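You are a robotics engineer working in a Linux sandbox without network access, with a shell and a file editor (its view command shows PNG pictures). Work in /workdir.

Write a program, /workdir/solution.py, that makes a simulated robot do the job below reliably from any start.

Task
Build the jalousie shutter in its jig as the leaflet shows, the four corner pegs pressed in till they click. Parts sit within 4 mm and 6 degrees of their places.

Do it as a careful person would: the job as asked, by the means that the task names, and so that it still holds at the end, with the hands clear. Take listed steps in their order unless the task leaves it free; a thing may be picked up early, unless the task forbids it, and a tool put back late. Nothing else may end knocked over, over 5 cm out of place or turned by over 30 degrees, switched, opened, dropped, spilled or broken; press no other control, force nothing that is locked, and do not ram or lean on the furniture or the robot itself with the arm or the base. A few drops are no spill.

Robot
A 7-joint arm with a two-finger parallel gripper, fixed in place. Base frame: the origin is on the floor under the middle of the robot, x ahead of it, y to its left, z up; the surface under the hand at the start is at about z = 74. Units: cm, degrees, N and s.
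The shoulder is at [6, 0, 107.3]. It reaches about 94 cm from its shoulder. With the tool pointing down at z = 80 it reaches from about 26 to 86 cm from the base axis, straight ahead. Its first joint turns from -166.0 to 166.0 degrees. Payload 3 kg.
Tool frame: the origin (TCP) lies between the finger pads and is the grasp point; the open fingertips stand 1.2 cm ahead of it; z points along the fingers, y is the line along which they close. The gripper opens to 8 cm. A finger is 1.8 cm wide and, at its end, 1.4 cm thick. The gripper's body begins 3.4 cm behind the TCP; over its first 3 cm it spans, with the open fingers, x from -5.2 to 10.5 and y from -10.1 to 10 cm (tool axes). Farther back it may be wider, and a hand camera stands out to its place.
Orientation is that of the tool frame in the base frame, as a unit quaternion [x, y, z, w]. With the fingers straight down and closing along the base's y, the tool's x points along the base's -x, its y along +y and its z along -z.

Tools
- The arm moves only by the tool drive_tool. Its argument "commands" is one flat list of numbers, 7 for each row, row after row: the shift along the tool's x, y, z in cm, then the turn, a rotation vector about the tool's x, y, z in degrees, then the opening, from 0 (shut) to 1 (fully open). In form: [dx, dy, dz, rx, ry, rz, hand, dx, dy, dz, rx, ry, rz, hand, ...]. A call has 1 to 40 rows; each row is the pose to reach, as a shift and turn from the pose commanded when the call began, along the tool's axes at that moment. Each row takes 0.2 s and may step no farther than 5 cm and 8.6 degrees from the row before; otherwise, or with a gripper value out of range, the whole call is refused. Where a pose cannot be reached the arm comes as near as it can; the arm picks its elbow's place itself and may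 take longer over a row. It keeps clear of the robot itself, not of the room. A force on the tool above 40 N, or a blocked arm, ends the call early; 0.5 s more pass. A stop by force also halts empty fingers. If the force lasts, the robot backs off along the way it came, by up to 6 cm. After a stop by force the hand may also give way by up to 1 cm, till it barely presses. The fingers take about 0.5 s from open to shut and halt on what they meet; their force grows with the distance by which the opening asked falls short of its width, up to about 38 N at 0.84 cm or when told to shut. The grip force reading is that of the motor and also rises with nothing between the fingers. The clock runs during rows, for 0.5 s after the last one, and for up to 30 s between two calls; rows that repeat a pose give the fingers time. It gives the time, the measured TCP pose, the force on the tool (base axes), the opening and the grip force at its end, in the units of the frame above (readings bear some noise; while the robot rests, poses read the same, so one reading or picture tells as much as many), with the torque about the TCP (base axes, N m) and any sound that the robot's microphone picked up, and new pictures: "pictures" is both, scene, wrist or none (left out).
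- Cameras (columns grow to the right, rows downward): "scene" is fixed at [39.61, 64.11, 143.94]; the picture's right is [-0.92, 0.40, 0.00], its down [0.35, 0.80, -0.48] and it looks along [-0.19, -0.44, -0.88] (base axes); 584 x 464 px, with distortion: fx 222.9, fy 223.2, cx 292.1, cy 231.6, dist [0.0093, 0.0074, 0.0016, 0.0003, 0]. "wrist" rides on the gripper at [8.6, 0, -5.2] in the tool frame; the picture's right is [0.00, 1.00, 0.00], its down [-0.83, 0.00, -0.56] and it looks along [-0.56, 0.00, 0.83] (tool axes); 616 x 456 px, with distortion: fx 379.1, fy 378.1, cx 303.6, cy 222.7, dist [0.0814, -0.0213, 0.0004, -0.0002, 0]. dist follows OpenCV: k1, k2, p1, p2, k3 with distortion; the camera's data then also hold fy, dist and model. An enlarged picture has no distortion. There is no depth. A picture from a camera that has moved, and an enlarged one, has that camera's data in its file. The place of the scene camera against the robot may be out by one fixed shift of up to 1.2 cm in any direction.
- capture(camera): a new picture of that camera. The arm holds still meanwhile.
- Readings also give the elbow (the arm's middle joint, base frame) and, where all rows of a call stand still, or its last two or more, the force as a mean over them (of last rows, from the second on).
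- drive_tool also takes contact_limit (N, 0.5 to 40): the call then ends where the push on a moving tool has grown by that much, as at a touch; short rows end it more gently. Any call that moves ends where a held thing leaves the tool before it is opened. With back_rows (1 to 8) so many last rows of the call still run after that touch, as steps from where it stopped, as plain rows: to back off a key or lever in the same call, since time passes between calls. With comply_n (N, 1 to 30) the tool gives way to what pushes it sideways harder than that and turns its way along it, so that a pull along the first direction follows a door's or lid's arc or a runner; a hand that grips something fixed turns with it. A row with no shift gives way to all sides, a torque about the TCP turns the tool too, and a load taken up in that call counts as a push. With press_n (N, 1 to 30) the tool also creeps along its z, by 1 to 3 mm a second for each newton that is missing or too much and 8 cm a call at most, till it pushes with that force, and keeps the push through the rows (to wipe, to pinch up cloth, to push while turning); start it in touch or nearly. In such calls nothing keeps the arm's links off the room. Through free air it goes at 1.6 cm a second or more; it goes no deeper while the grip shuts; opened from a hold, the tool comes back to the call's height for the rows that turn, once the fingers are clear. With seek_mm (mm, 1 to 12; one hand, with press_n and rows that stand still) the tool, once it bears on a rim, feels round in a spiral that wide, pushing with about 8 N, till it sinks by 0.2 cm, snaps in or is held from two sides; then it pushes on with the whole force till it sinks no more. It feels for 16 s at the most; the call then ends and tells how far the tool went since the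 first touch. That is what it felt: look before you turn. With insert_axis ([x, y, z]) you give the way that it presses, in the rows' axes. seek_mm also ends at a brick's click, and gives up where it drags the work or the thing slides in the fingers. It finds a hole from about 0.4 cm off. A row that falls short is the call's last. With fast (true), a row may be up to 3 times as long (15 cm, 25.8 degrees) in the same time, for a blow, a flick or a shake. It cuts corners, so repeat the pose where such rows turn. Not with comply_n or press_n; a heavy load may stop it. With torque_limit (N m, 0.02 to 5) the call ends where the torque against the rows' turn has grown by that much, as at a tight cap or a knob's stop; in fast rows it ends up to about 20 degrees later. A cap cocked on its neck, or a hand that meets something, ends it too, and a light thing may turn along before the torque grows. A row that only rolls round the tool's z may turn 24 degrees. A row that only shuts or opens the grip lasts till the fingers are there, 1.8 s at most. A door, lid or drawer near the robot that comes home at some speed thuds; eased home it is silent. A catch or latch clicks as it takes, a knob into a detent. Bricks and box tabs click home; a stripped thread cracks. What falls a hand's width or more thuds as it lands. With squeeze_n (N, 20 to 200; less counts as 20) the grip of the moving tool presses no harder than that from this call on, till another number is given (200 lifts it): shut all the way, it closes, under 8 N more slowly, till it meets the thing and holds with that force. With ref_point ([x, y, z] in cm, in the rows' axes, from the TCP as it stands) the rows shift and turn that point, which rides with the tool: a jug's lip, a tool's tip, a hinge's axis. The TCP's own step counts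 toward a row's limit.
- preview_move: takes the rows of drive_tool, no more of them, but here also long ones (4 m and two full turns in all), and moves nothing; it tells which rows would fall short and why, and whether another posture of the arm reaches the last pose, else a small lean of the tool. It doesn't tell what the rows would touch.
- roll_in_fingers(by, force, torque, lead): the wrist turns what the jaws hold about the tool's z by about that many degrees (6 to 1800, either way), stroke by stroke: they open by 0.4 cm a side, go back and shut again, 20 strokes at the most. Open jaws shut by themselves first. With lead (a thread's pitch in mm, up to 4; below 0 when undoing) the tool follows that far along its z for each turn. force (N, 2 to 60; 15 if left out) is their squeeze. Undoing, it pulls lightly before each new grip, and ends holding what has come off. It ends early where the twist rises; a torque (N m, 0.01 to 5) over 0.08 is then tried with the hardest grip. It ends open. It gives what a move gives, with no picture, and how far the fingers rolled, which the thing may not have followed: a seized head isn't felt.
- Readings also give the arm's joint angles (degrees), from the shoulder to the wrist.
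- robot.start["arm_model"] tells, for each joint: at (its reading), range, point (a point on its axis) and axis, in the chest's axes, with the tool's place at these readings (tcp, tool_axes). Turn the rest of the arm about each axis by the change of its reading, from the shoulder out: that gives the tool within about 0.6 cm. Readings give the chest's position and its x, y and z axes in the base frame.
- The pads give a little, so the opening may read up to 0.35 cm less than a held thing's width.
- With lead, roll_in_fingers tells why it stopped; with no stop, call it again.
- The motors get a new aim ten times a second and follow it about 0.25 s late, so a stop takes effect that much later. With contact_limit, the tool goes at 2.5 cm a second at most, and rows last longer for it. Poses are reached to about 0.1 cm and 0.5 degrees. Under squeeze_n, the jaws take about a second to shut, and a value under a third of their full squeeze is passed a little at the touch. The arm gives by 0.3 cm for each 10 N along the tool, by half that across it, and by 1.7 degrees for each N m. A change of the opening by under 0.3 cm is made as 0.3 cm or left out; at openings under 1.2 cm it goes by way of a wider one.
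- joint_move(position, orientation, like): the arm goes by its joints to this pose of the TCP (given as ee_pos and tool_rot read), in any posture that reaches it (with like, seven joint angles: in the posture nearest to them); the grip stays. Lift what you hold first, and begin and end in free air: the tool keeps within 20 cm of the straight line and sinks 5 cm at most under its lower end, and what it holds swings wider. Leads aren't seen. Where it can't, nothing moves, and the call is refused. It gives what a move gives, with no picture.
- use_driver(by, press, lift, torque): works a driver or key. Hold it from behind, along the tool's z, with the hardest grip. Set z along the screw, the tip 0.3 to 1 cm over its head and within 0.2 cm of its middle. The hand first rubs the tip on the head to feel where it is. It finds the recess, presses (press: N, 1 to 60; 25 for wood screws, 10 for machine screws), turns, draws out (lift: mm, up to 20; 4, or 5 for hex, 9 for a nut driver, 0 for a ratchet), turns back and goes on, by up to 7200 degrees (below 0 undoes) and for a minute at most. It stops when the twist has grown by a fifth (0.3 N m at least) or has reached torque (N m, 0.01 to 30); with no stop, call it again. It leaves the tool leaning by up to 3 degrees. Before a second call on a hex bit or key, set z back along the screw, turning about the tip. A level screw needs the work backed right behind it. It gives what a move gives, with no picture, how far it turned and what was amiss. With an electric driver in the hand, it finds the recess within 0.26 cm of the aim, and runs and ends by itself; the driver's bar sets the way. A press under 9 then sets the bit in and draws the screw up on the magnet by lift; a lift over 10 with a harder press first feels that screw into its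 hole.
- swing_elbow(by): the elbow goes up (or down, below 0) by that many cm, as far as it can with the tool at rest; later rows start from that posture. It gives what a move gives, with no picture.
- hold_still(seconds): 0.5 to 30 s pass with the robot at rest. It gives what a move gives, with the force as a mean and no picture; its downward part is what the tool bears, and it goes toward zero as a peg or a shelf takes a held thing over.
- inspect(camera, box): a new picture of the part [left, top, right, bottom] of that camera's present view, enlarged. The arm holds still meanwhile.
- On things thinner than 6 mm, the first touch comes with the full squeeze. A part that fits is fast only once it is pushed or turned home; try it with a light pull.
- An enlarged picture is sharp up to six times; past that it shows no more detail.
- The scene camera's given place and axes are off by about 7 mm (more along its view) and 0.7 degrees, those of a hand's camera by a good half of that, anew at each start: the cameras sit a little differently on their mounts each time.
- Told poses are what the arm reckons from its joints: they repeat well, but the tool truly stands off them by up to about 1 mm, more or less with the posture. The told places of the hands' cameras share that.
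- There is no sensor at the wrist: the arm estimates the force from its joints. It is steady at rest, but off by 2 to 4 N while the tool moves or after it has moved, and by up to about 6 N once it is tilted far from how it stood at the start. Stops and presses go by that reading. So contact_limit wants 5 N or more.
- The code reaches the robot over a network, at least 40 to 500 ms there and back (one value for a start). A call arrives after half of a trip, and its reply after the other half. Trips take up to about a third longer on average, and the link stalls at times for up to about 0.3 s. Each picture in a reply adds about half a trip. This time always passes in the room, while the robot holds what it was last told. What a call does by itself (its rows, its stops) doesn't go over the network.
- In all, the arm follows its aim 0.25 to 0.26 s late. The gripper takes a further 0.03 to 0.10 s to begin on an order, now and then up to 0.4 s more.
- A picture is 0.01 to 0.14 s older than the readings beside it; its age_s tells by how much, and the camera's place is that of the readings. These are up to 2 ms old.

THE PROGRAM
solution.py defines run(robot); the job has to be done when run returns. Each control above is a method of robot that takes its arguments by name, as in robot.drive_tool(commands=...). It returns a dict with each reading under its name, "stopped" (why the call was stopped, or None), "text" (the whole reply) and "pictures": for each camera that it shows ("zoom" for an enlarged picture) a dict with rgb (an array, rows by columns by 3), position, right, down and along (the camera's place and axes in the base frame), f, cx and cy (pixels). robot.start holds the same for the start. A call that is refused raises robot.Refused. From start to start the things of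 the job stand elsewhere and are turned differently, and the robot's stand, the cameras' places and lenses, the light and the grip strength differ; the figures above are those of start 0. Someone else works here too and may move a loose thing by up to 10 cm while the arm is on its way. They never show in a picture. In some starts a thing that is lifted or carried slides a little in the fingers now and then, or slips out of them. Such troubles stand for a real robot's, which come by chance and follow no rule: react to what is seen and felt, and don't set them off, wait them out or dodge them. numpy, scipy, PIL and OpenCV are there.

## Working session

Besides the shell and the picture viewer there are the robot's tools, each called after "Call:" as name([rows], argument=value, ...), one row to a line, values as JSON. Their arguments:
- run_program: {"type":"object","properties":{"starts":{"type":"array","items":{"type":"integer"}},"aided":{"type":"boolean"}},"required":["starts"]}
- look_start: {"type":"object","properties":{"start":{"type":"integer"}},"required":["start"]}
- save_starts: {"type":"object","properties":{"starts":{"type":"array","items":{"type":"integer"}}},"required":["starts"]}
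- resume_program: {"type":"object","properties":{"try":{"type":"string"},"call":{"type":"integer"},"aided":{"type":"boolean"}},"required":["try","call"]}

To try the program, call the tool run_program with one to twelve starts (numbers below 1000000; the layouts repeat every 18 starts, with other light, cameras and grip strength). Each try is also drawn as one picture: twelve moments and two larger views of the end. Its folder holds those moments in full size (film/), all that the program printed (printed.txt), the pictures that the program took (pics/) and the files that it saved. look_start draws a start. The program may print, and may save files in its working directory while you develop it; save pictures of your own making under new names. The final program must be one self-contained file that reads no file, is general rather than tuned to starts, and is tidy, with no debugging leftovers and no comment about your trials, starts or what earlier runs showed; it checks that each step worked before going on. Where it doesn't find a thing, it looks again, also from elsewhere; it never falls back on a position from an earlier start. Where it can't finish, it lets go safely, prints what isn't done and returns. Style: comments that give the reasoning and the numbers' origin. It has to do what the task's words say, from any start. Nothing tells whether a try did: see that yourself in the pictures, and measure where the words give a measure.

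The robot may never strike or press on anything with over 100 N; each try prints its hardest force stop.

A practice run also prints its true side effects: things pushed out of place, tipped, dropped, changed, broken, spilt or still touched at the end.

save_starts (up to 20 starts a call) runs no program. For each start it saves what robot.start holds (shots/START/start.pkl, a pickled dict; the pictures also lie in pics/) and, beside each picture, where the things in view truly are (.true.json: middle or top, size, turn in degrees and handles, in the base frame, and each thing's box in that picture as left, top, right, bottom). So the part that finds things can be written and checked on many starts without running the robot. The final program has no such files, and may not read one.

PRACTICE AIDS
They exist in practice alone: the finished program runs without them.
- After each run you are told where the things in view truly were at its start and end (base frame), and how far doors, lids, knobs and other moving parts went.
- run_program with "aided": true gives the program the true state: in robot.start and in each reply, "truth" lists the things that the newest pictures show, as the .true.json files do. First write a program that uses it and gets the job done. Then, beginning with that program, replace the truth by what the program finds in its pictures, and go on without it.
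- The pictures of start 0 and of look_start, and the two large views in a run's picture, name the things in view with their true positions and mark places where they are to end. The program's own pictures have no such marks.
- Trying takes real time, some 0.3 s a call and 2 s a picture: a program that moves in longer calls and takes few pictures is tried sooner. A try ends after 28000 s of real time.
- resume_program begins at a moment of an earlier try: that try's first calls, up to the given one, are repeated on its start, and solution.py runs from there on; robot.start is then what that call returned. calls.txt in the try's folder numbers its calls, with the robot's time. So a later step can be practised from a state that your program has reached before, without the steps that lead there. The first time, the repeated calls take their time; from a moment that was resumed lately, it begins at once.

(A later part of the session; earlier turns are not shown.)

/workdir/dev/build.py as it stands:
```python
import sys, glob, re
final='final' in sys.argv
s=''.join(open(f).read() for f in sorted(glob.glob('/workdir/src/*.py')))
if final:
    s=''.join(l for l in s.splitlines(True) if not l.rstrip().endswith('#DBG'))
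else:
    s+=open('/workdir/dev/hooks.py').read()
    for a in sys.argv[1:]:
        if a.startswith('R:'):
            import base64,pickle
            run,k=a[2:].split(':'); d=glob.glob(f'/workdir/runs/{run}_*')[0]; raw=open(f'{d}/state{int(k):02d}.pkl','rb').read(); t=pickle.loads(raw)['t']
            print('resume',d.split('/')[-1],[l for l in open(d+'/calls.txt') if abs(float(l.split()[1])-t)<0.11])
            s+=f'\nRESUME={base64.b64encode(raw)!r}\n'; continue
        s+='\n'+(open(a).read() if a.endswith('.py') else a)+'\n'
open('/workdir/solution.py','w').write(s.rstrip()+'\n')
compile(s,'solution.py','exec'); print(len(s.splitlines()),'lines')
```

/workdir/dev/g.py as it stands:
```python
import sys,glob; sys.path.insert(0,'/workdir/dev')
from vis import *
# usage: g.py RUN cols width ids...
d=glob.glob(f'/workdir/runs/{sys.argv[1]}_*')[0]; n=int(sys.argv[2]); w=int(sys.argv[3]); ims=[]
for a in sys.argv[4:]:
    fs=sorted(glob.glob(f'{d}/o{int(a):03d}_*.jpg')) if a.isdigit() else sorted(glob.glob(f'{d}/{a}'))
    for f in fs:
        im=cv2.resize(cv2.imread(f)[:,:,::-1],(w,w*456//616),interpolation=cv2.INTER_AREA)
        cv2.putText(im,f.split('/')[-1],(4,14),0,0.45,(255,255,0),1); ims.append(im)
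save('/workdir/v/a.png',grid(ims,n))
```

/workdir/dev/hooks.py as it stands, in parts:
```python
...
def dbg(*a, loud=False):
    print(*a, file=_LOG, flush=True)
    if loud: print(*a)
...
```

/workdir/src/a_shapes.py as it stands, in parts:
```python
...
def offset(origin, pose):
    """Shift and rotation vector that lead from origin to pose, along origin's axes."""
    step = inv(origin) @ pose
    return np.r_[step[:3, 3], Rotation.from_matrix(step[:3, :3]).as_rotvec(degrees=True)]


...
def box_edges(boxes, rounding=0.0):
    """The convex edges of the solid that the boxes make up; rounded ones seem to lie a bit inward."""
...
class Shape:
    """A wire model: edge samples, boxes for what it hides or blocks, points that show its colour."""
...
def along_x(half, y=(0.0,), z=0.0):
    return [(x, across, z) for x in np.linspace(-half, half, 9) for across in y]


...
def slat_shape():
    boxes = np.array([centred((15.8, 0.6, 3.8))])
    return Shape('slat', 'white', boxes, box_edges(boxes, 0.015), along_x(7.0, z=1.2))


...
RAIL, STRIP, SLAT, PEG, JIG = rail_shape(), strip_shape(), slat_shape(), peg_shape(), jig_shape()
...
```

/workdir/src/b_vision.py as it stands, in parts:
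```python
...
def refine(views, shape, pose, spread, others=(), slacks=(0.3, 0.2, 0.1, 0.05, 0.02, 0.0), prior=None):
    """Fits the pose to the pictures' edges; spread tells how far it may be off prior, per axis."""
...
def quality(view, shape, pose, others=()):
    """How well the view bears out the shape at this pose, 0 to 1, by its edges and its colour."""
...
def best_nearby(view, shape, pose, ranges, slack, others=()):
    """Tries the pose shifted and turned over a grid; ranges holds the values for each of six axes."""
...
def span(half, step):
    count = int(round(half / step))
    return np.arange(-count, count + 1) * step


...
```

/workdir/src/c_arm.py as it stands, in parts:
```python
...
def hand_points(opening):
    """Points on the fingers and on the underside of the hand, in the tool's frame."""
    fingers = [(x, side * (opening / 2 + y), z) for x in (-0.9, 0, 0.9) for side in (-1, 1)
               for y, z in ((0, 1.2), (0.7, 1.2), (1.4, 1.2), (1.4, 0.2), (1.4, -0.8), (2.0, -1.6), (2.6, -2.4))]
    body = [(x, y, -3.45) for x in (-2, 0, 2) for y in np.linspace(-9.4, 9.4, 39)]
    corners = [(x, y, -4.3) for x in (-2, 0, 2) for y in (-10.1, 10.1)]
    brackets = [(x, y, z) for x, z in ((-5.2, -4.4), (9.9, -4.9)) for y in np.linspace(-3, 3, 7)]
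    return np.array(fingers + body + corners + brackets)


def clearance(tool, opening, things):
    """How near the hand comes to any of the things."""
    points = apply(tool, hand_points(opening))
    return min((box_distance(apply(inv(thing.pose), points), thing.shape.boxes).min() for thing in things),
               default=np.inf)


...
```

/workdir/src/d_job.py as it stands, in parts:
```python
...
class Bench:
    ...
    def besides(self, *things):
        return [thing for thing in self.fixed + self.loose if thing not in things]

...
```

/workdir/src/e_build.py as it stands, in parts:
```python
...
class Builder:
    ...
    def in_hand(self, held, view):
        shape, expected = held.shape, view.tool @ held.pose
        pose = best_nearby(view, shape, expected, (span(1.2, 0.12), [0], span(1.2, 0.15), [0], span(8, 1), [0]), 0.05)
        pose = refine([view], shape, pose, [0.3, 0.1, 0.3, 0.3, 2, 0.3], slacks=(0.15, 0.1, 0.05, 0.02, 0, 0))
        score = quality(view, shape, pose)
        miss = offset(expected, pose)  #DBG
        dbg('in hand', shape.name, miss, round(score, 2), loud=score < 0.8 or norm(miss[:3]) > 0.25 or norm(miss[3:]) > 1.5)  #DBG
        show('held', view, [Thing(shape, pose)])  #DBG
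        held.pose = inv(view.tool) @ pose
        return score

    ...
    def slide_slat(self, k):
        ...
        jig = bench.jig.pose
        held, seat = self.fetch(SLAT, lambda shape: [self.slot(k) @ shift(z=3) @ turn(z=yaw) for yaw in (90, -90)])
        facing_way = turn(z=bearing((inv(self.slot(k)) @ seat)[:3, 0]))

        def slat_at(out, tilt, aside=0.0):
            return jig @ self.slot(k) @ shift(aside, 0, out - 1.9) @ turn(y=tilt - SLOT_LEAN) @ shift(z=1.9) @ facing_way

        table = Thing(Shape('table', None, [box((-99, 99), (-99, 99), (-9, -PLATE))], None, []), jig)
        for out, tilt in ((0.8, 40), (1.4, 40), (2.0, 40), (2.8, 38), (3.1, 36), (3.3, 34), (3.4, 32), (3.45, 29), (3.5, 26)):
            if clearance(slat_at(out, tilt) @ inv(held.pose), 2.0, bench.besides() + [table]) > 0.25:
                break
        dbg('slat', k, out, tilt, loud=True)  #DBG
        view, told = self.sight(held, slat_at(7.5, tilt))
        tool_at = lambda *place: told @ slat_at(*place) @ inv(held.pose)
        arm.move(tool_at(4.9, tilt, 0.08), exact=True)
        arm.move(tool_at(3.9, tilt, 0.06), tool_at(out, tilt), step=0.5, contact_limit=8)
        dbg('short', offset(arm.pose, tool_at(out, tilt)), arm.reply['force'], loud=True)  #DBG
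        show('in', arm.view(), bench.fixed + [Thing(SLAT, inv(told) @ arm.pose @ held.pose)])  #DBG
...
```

View /workdir/v/a.png

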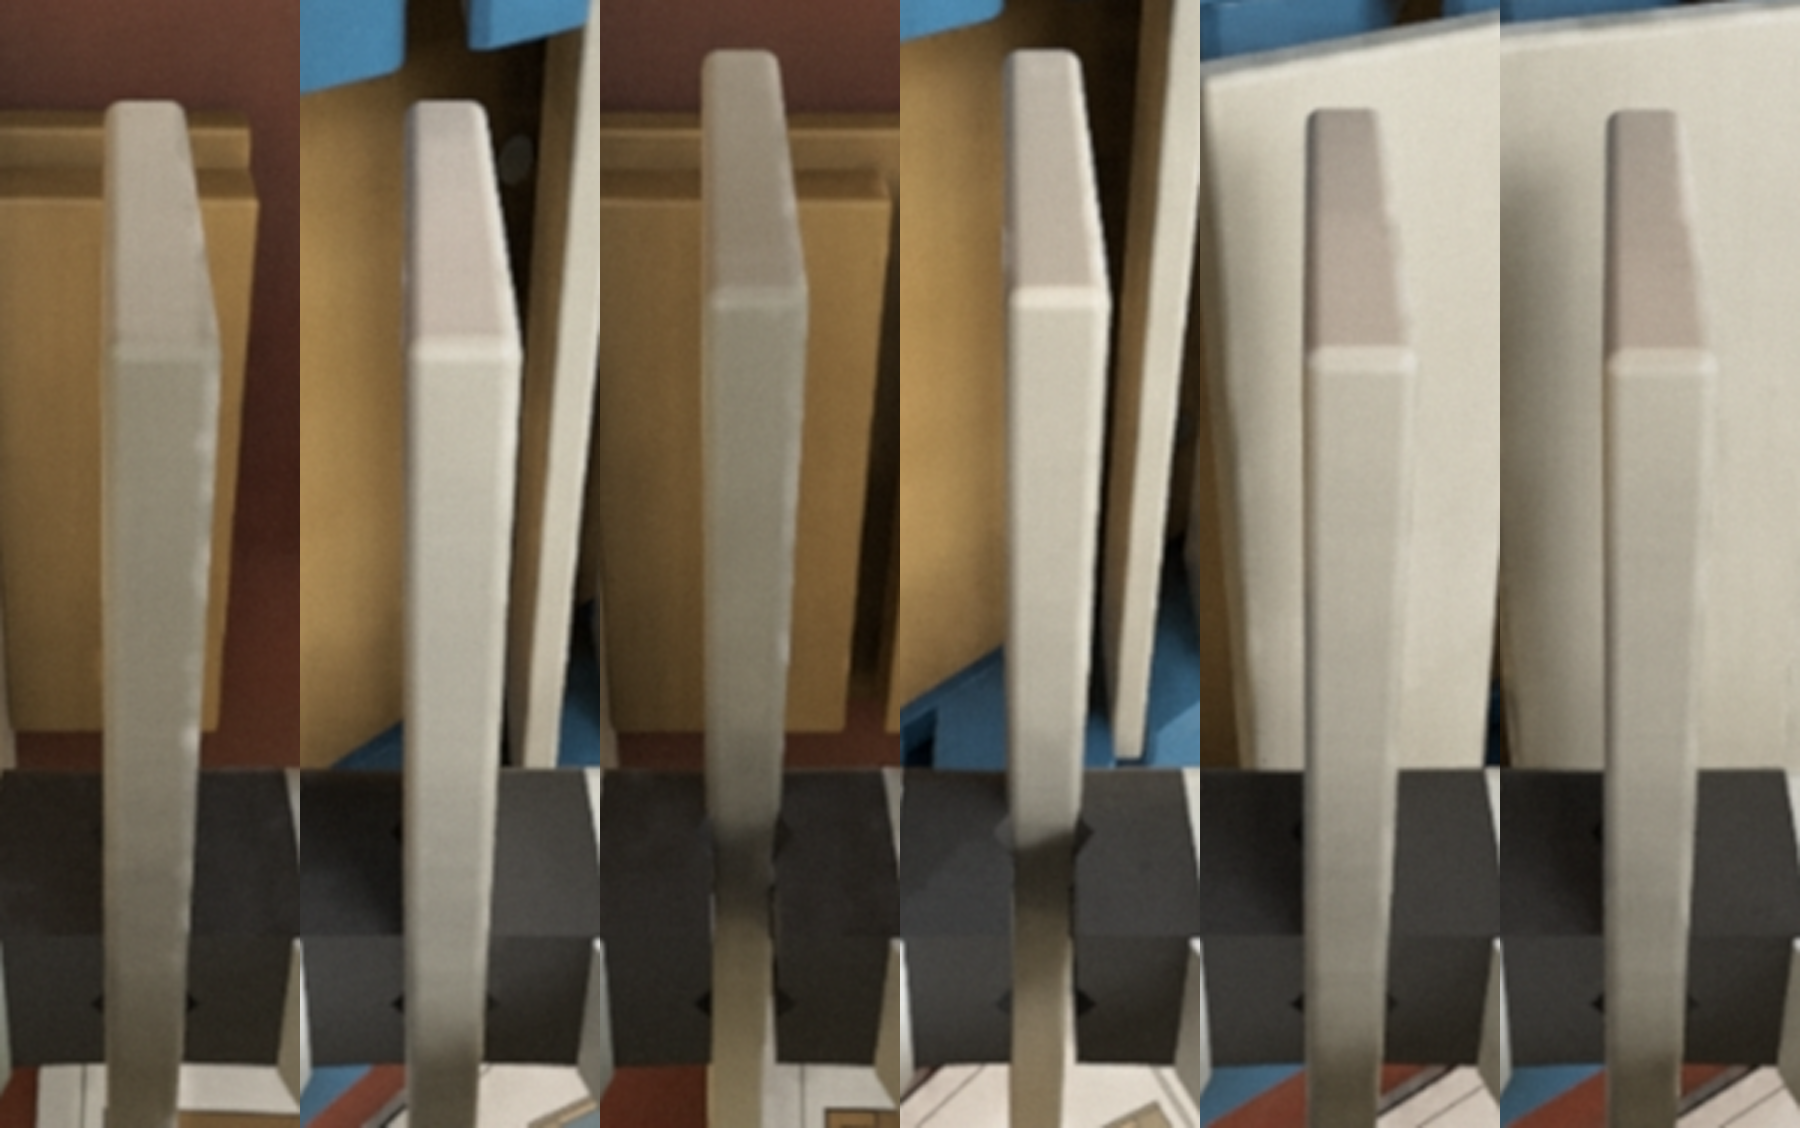

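```bash
cd /workdir; python3 - <<'EOF'
p='src/a_shapes.py'; s=open(p).read()
s=s.replace("""    return Shape('slat', 'white', boxes, box_edges(boxes, 0.015), along_x(7.0, z=1.2))""","""    edges = box_edges(boxes, 0.012)
    edges[abs(edges[:, 3]) < 0.5, 12] = 1        # rounded by 1 mm, the short edges are only crisp as outlines
    return Shape('slat', 'white', boxes, edges, along_x(7.0, z=1.2))""")
open(p,'w').write(s)
p='src/c_arm.py'; s=open(p).read()
s=s.replace("""    corners = [(x, y, -4.3) for x in (-2, 0, 2) for y in (-10.1, 10.1)]""","""    corners = [(x, y, z) for x in (-2, 0, 2) for y in (-10.1, 10.1) for z in np.arange(-4.3, -9, -0.5)]""")
open(p,'w').write(s)
p='src/e_build.py'; s=open(p).read()
s=s.replace("""        pose = best_nearby(view, shape, expected, (span(1.2, 0.12), [0], span(1.2, 0.15), [0], span(8, 1), [0]), 0.05)
        pose = refine([view], shape, pose, [0.3, 0.1, 0.3, 0.3, 2, 0.3], slacks=(0.15, 0.1, 0.05, 0.02, 0, 0))
        score = quality(view, shape, pose)
""","""        pose = refine([view], shape, expected, [0.2, 0.1, 0.01, 0.3, 0.05, 0.3], slacks=(0.15, 0.1, 0.05, 0.02, 0, 0))
        score = quality(view, shape, pose)
        dbg('tight', offset(expected, pose), round(score, 2))  #DBG
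        if score < 0.8 or shape is not SLAT:
            pose = best_nearby(view, shape, expected, (span(1.2, 0.12), [0], span(1.5, 0.15), [0], span(10, 1), [0]), 0.05)
            pose = refine([view], shape, pose, [0.3, 0.1, 0.3, 0.3, 2, 0.3], slacks=(0.15, 0.1, 0.05, 0.02, 0, 0))
            score = quality(view, shape, pose)
""")
s=s.replace("""            if clearance(slat_at(out, tilt) @ inv(held.pose), 2.0, bench.besides() + [table]) > 0.25:""","""            if min(clearance(slat_at(step, tilt) @ inv(held.pose), 2.0, bench.besides() + [table])
                   for step in np.arange(out, 7.5, 0.3)) > 0.25:""")
s=s.replace("(3.3, 34), (3.4, 32), (3.45, 29), (3.5, 26))","(3.2, 33), (3.3, 30), (3.35, 28), (3.45, 26))")
open(p,'w').write(s)
EOF
python3 dev/build.py STOP=13 R:015:8
```

```text
resume 015_start0 ['100 311.0 s drive_tool\n']
1222 lines
```

Call:
resume_program(try="015_start0", call=100)

```text
start 0: the program ran to its end; ended at 456 s after 60 calls; force stops 0; side effects: none; picture: runs/016_start0/film.png
truly, at the start (base frame, cm): short blue rail middle [48.1, 24.7, 75.9], turned 48.0 degrees; slotted blue stile middle [22.6, 67.0, 75.9], turned 39.0 degrees; dark blue cover strip middle [11.3, 76.0, 74.5], turned 46.0 degrees; short blue rail middle [59.2, 26.0, 75.9], turned 34.0 degrees; slotted blue stile middle [17.3, 73.8, 75.9], turned 44.0 degrees; dark blue cover strip middle [7.2, 83.8, 74.5], turned 47.0 degrees; white slat middle [65.4, 46.8, 76.7], turned -41.0 degrees; white slat middle [67.3, 45.2, 76.7], turned -41.0 degrees; white slat middle [69.1, 43.7, 76.7], turned -41.0 degrees; white slat middle [70.9, 42.1, 76.7], turned -41.0 degrees; white slat middle [72.7, 40.5, 76.7], turned -41.0 degrees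; white slat middle [74.5, 39.0, 76.7], turned -41.0 degrees; white slat middle [76.3, 37.4, 76.7], turned -41.0 degrees; white slat middle [78.1, 35.8, 76.7], turned -41.0 degrees; white slat middle [80.0, 34.2, 76.7], turned -41.0 degrees; corner peg middle [17.5, 49.0, 77.3], turned -45.0 degrees
truly, at the end (base frame, cm): short blue rail middle [30.1, 66.0, 76.8], turned -45.0 degrees; slotted blue stile middle [34.9, 49.0, 76.8], turned -45.0 degrees; dark blue cover strip middle [11.3, 76.0, 74.5], turned 46.0 degrees; short blue rail middle [51.9, 44.4, 76.8], turned -45.0 degrees; slotted blue stile middle [47.1, 61.3, 76.8], turned -45.0 degrees; dark blue cover strip middle [7.2, 83.8, 74.5], turned 47.0 degrees; white slat middle [37.2, 59.0, 76.9], turned -45.0 degrees; white slat middle [39.1, 57.1, 76.9], turned -45.0 degrees; white slat middle [40.9, 55.1, 76.9], turned -45.0 degrees; white slat middle [42.9, 53.3, 76.9], turned -45.0 degrees; white slat middle [44.7, 51.3, 76.9], turned -45.0 degrees; white slat middle [46.7, 49.5, 76.9], turned -45.0 degrees; white slat middle [48.6, 47.5, 76.9], turned -45.0 degrees; white slat middle [35.1, 60.8, 76.9], turned -45.0 degrees; white slat middle [33.2, 62.7, 76.9], turned -45.0 degrees; corner peg middle [17.5, 49.0, 77.3], turned -45.0 degrees
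slat 4 3.3 30
short [ 0.04  0.33  1.16 -0.17  0.04  0.14] [-0.2, 1.1, 0.7]
slat check [ 0.    0.01  0.02 -0.98  0.08  0.03] 0.97
slat 5 3.3 30
short [ 0.02  0.01  0.   -0.09  0.15  0.16] [0.8, 0.0, 0.8]
slat check [ 0.    0.    0.02 -0.75  0.05  0.01] 0.86
slat 6 3.3 30
short [ 0.01  0.05 -0.    0.23  0.11  0.01] [-1.4, 0.8, -0.5]
slat check [ 0.   -0.    0.01 -1.02  0.11  0.02] 0.9
slat 7 2.8 38
short [ 0.05 -0.    0.05 -0.01  0.01  0.1 ] [0.2, 0.4, 1.9]
slat check [ 0.   -0.01  0.01 -0.52  0.07  0.01] 0.83
slat 8 3.45 26
short [ 0.05  0.03 -0.02 -0.01  0.07  0.13] [-0.6, 1.8, 1.4]
slat check [ 0.   -0.    0.01 -0.87  0.16  0.02] 0.74
```

```bash
cd /workdir; head -28 runs/016_start0/log.txt | cut -c1-300; grep tight runs/016_start0/log.txt; python3 dev/g.py 016 3 640 4 5 6 11 29 30
```

```text
=== step 8 slat 311.0
plan slat [  0.     2.     0.     0.2  -14.77  10.43]
  t=315.6 [67.75 42.35 81.91] miss [-0.01 -0.02 -0.04  0.3  -0.05 -0.01] F [-0.2, -0.3, -0.3] op 1.05 0.0 j [ 30  54   6  73  -6  53 -12] {'pictures': 'wrist'}  
track rack [ 0.03 -0.03 -0.01  0.   -0.03  0.  ] 0.99
track slat [-0.02  0.    0.04 -0.    0.    0.11] 1.0
  [ o001_close ]
  t=317.7 [67.79 42.34 81.4 ] miss [ 0.01 -0.02  0.05 -0.05  0.14  0.08] F [-0.3, 0.2, 0.1] op 1.05 0.0 j [ 30  55   6  73  -6  52 -12] {}  
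  t=320.5 [67.81 42.38 77.97] miss [ 0.05 -0.03  0.   -0.05  0.14  0.08] F [1.2, 0.3, -0.6] op 1.05 0.1 j [ 31  59   6  71  -6  50 -12] {'contact_limit': 6.0}  
  t=321.9 [67.82 42.37 77.97] miss [ 0.03 -0.01  0.   -0.09 -0.06  0.06] F [1.3, 0.3, -0.6] op 0.56 37.8 j [ 31  59   6  71  -6  50 -12] {}  
  t=324.2 [67.83 42.27 84.29] miss [-0.02  0.05 -0.   -0.11 -0.02  0.08] F [-0.2, 1.1, -0.7] op 0.56 38.2 j [ 30  52   6  74  -6  54 -12] {'pictures': 'wrist'}  
tight [-0.03  0.02  0.    0.    0.   -0.02] 1.0
in hand slat [-0.03  0.02  0.    0.    0.   -0.02] 1.0
  [ o002_held ]
slat 4 3.3 30
  t=329.2 [43.28 50.35 84.  ] miss [ 0.03 -0.02 -0.02  0.11  0.04 -0.19] F [-0.1, 1.4, 0.7] op 0.56 37.7 j [ 22  36  28 110  23  39 -18] {'pictures': 'wrist'}  
tight [ 0.    0.01  0.   -0.03  0.    0.03] 0.93
in hand slat [ 0.    0.01  0.   -0.03  0.    0.03] 0.93
  [ o003_held ]
register [ 0.05  0.11  0.04  0.2   0.02 -0.01]
  [ o004_hover ]
  t=331.2 [42.17 51.32 81.93] miss [ 0.02  0.04  0.03 -0.11  0.19  0.18] F [-0.5, 1.6, -1.1] op 0.56 38.1 j [ 24  39  28 110  23  35 -18] {}  
  t=332.6 [42.   51.53 81.59] miss [ 0.04  0.33  1.16 -0.17  0.04  0.14] F [-0.2, 1.1, 0.7] op 0.56 37.6 j [ 24  40  28 110  23  35 -18] {'contact_limit': 8} stopped in row 3: the force on the tool changed by as much as was asked; the commanded pose now lies on the row's line, as far along as the to
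short [ 0.04  0.33  1.16 -0.17  0.04  0.14] [-0.2, 1.1, 0.7]
  [ o005_in ]
  t=334.4 [42.   51.54 81.59] miss [ 0.01 -0.01 -0.    0.   -0.    0.  ] F [-0.4, 1.0, 0.1] op 2.06 0.0 j [ 24  40  28 110  23  35 -18] {}  
  t=336.0 [42.97 50.52 84.2 ] miss [-0.02 -0.08 -0.04  0.   -0.    0.  ] F [0.5, 0.5, -1.8] op 2.06 0.0 j [ 22  36  28 111  23  38 -18] {}  
  t=338.6 [42.11 56.45 93.33] miss [ 0.05  0.03  0.03  0.24 -0.02  0.02] F [-0.6, 0.5, 1.4] op 7.94 0.1 j [47 48 14 65 -5 92 14] {'pictures': 'wrist'}  
slat check [ 0.    0.01  0.02 -0.98  0.08  0.03] 0.97
tight [-0.03  0.02  0.    0.    0.   -0.02] 1.0
tight [ 0.    0.01  0.   -0.03  0.    0.03] 0.93
tight [ 0.04  0.02  0.   -0.01  0.   -0.01] 0.94
tight [ 0.01  0.01  0.   -0.03  0.    0.02] 0.97
tight [ 0.01  0.02  0.    0.01  0.   -0.05] 0.96
tight [ 0.01  0.02  0.   -0.05  0.    0.04] 0.98
tight [ 0.02  0.02  0.   -0.01  0.   -0.02] 0.98
tight [ 0.01  0.01  0.   -0.02  0.    0.02] 0.8
tight [ 0.04  0.03  0.   -0.02  0.   -0.03] 0.98
tight [ 0.    0.01  0.   -0.01  0.    0.01] 0.85
```

View /workdir/v/a.png

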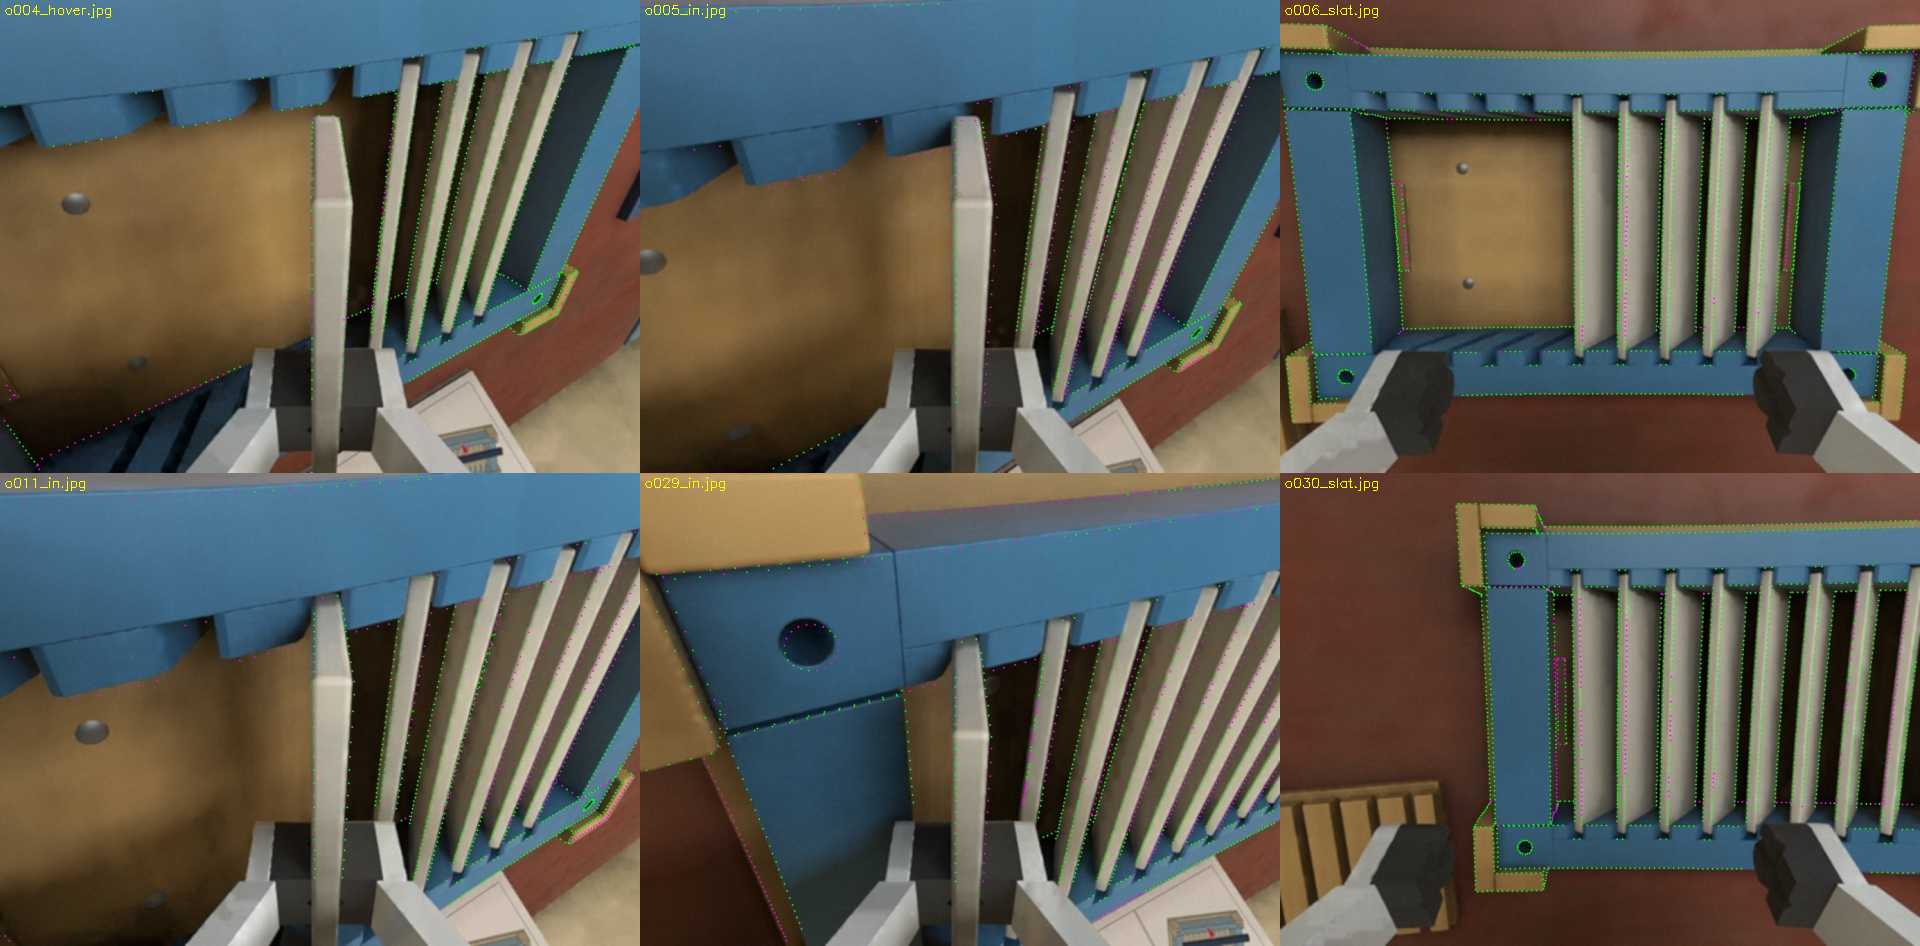

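```bash
cd /workdir; python3 dev/build.py STOP=16 R:016:13
```

```text
resume 016_start0 ['160 455.4 s drive_tool\n']
1222 lines
```

Call:
resume_program(try="016_start0", call=160)

```text
start 0: the program crashed; ended at 512 s after 18 calls; force stops 0; side effects: none; picture: runs/017_start0/film.png
truly, at the start (base frame, cm): short blue rail middle [48.1, 24.7, 75.9], turned 48.0 degrees; slotted blue stile middle [22.6, 67.0, 75.9], turned 39.0 degrees; dark blue cover strip middle [11.3, 76.0, 74.5], turned 46.0 degrees; short blue rail middle [59.2, 26.0, 75.9], turned 34.0 degrees; slotted blue stile middle [17.3, 73.8, 75.9], turned 44.0 degrees; dark blue cover strip middle [7.2, 83.8, 74.5], turned 47.0 degrees; white slat middle [65.4, 46.8, 76.7], turned -41.0 degrees; white slat middle [67.3, 45.2, 76.7], turned -41.0 degrees; white slat middle [69.1, 43.7, 76.7], turned -41.0 degrees; white slat middle [70.9, 42.1, 76.7], turned -41.0 degrees; white slat middle [72.7, 40.5, 76.7], turned -41.0 degrees; white slat middle [74.5, 39.0, 76.7], turned -41.0 degrees; white slat middle [76.3, 37.4, 76.7], turned -41.0 degrees; white slat middle [78.1, 35.8, 76.7], turned -41.0 degrees; white slat middle [80.0, 34.2, 76.7], turned -41.0 degrees; corner peg middle [17.5, 49.0, 77.3], turned -45.0 degrees
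truly, at the end (base frame, cm): short blue rail middle [30.1, 66.0, 76.8], turned -45.0 degrees; slotted blue stile middle [34.9, 49.0, 76.8], turned -45.0 degrees; dark blue cover strip middle [46.3, 61.6, 79.5], turned 135.0 degrees; short blue rail middle [51.9, 44.4, 76.8], turned -45.0 degrees; slotted blue stile middle [47.1, 61.3, 76.8], turned -45.0 degrees; dark blue cover strip middle [7.2, 83.8, 74.5], turned 47.0 degrees; white slat middle [37.2, 59.0, 76.9], turned -45.0 degrees; white slat middle [39.1, 57.1, 76.9], turned -45.0 degrees; white slat middle [40.9, 55.1, 76.9], turned -45.0 degrees; white slat middle [42.9, 53.3, 76.9], turned -45.0 degrees; white slat middle [44.7, 51.3, 76.9], turned -45.0 degrees; white slat middle [46.7, 49.5, 76.9], turned -45.0 degrees; white slat middle [48.6, 47.5, 76.9], turned -45.0 degrees; white slat middle [35.1, 60.8, 76.9], turned -45.0 degrees; white slat middle [33.2, 62.7, 76.9], turned -45.0 degrees; corner peg middle [17.5, 49.0, 77.3], turned -45.0 degrees
DROPPED cover strip [-21.61 -12.49   7.55 -62.75]
in hand cover strip [ 0.04  0.04 -0.04  0.   -0.31 -0.06] 0.72
in hand cover strip [-0.52 -0.    0.43 -0.22  7.1  -0.03] 0.54
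down [ 0.11  0.24  1.39 -0.38  1.56 -0.02] [-0.04, -0.04, -0.08]
check cover strip [ 0.04  0.29  0.11 -0.01 -0.27  0.18] 0.49
Traceback (most recent call last):
  File "solution.py", line 1160, in run
    run_dev(builder)  #DBG
    ~~~~~~~^^^^^^^^^
  File "solution.py", line 1213, in run_dev
    f(*a); break
    ~^^^^
  File "solution.py", line 1063, in lay
    raise Mishap(f'the {shape.name} is not in its place')
<run_path>.Mishap: the cover strip is not in its place
```

```bash
cd /workdir; cat runs/017_start0/log.txt | cut -c1-300; python3 dev/g.py 017 3 640 'o*.jpg'
```

```text
=== step 13 cover strip 455.4
plan cover strip [  0.     9.     0.     0.3   44.37 -85.92]
  t=461.3 [ 5.04 69.57 81.88] miss [ 0.01  0.02 -0.07 -0.11 -0.04 -0.03] F [0.0, -0.2, 0.1] op 3.81 0.0 j [ 68  48  27  90 -27  48  60] {'pictures': 'wrist'}  
track cover strip [ 0.01  0.03  0.04  0.   -0.02  0.02] 1.0
  [ o001_close ]
  t=463.3 [ 5.02 69.61 81.32] miss [ 0.02  0.   -0.03  0.07  0.39  0.06] F [-0.2, -0.3, -0.1] op 3.81 0.0 j [ 69  49  27  90 -28  47  60] {}  
  t=467.5 [ 4.96 69.58 75.33] miss [-0.04 -0.02  0.03  0.07  0.39  0.06] F [0.0, 1.1, -0.4] op 3.81 0.1 j [ 70  56  25  88 -31  43  62] {'contact_limit': 6.0}  
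  t=468.9 [ 5.   69.63 75.34] miss [ 0.03 -0.02  0.03 -0.02 -0.14  0.04] F [0.8, 0.0, 0.6] op 2.69 37.5 j [ 70  56  25  87 -31  44  61] {}  
  t=471.5 [ 5.01 69.62 82.47] miss [ 0.02 -0.01 -0.03 -0.11 -0.06  0.06] F [0.8, 0.7, 0.0] op 2.69 38.2 j [ 68  48  28  90 -28  49  60] {'pictures': 'wrist'}  
tight [-0.04  0.03  0.    0.01  0.01 -0.08] 0.89
in hand cover strip [-0.05  0.03  0.12  0.   -0.33 -0.08] 0.89
  [ o002_held ]
  t=473.9 [16.86 61.71 82.47] miss [  1.94 -36.81  -0.02   0.15   0.56 -62.83] F [-0.6, 0.6, 0.4] op 0.0 28.9 j [ 49  39  32 109 -31  41  27] {'pictures': 'wrist'} stopped in row 8: the held thing left the tool; the commanded pose is now the measured one ['stopped in row 8: the held thing left the t
DROPPED cover strip [-21.61 -12.49   7.55 -62.75]
  t=477.5 [ 15.72  60.52 109.99] miss [-0.03  0.03 -0.01  0.02 -0.01 -0.14] F [1.1, 0.5, 0.6] op 8.01 0.1 j [47 31 40 77 -3 98 41] {'pictures': 'wrist'}  
track block [ 0.15 -0.11  0.   -0.    0.03 -0.01] 0.86
search cover strip [(1.0, [-28.6, -4.7, -0.5, 110.7]), (0.71, [-1.5, -7.5, -0.5, 179.8])]
  [ o003_survey ]
plan cover strip [  0.    10.    20.     0.3   17.45 -86.73]
  t=482.4 [13.32 63.1  81.97] miss [ 0.04 -0.01  0.01  0.01  0.06 -0.13] F [-0.1, 0.3, 0.9] op 3.85 0.0 j [ 65  35  16 117 -53  16  60] {'pictures': 'wrist'}  
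track cover strip [-0.12  0.09  0.03 -0.   -0.17  0.1 ] 1.0
  [ o004_close ]
  t=484.4 [13.21 63.01 81.34] miss [ 0.03 -0.   -0.02  0.06 -0.09  0.24] F [0.1, 0.2, 1.6] op 3.85 0.0 j [ 65  35  15 116 -54  15  60] {}  
  t=488.6 [13.17 63.   75.72] miss [ 0.06 -0.03  0.14 -0.36 -0.1   0.25] F [-0.2, -0.8, 2.7] op 3.85 0.0 j [ 71  43   8 112 -60  11  67] {'contact_limit': 6.0}  
  t=490.0 [13.15 62.98 75.71] miss [ 0.01 -0.03  0.1  -0.16 -0.01  0.16] F [-1.3, -4.8, 6.5] op 2.69 38.0 j [ 71  43   8 112 -59  11  67] {}  
  t=492.6 [13.19 62.97 82.66] miss [-0.03 -0.   -0.04  0.14 -0.05  0.16] F [-0.2, 0.9, 1.0] op 2.69 38.5 j [ 64  34  16 117 -52  16  58] {'pictures': 'wrist'}  
tight [-0.05  0.02 -0.   -0.   -0.01  0.1 ] 0.55
in hand cover strip [ 0.04  0.04 -0.04  0.   -0.31 -0.06] 0.72
  [ o005_held ]
  t=499.6 [51.4  48.71 82.62] miss [-0.12 -0.01 -0.19 -0.07  0.18 -0.11] F [1.3, -0.4, -0.7] op 2.69 37.7 j [ -4  61  56  98 -37  49 -74] {'pictures': 'wrist'}  
tight [-0.02 -0.01  0.    0.    0.    0.02] 0.18
in hand cover strip [-0.52 -0.    0.43 -0.22  7.1  -0.03] 0.54
  [ o006_held ]
register [-0.02  0.04 -0.02  0.11 -0.02  0.13]
  [ o007_hover ]
  t=502.4 [53.69 54.23 82.05] miss [ 0.06 -0.05 -0.   -0.05  0.44  0.1 ] F [0.2, 0.1, -1.4] op 2.69 38.7 j [  5  68  55  81 -34  55 -77] {}  
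  t=505.4 [53.5  54.62 80.57] miss [ 0.91 -0.33  1.56 -0.38 -1.37  0.11] F [-0.7, 0.1, 0.6] op 2.69 37.7 j [  5  71  56  80 -34  53 -79] {'contact_limit': 20, 'pictures': 'wrist'} stopped in row 11: the force on the tool changed by as much as was asked; the commanded pose now lies on the row's line,
down [ 0.11  0.24  1.39 -0.38  1.56 -0.02] [-0.04, -0.04, -0.08]
  [ o008_down ]
  t=507.1 [53.35 54.6  80.55] miss [ 0.07 -0.12 -0.06  0.55  0.26 -0.28] F [-0.3, 0.8, -0.2] op 3.81 0.0 j [  5  71  56  80 -34  54 -79] {}  
  t=508.6 [53.4  54.56 83.49] miss [-0.03 -0.08 -0.07  0.39  0.18 -0.2 ] F [-1.3, 0.1, 0.7] op 3.81 0.1 j [  4  69  57  81 -32  56 -78] {}  
  t=511.8 [ 49.09  59.32 107.09] miss [-0.1  -0.03 -0.03  0.26  0.65 -0.08] F [0.3, 0.6, 0.5] op 7.98 0.0 j [ 35  48  45  58 -49  94 -63] {'pictures': 'wrist'}  
check cover strip [ 0.04  0.29  0.11 -0.01 -0.27  0.18] 0.49
  [ o009_check ]
```

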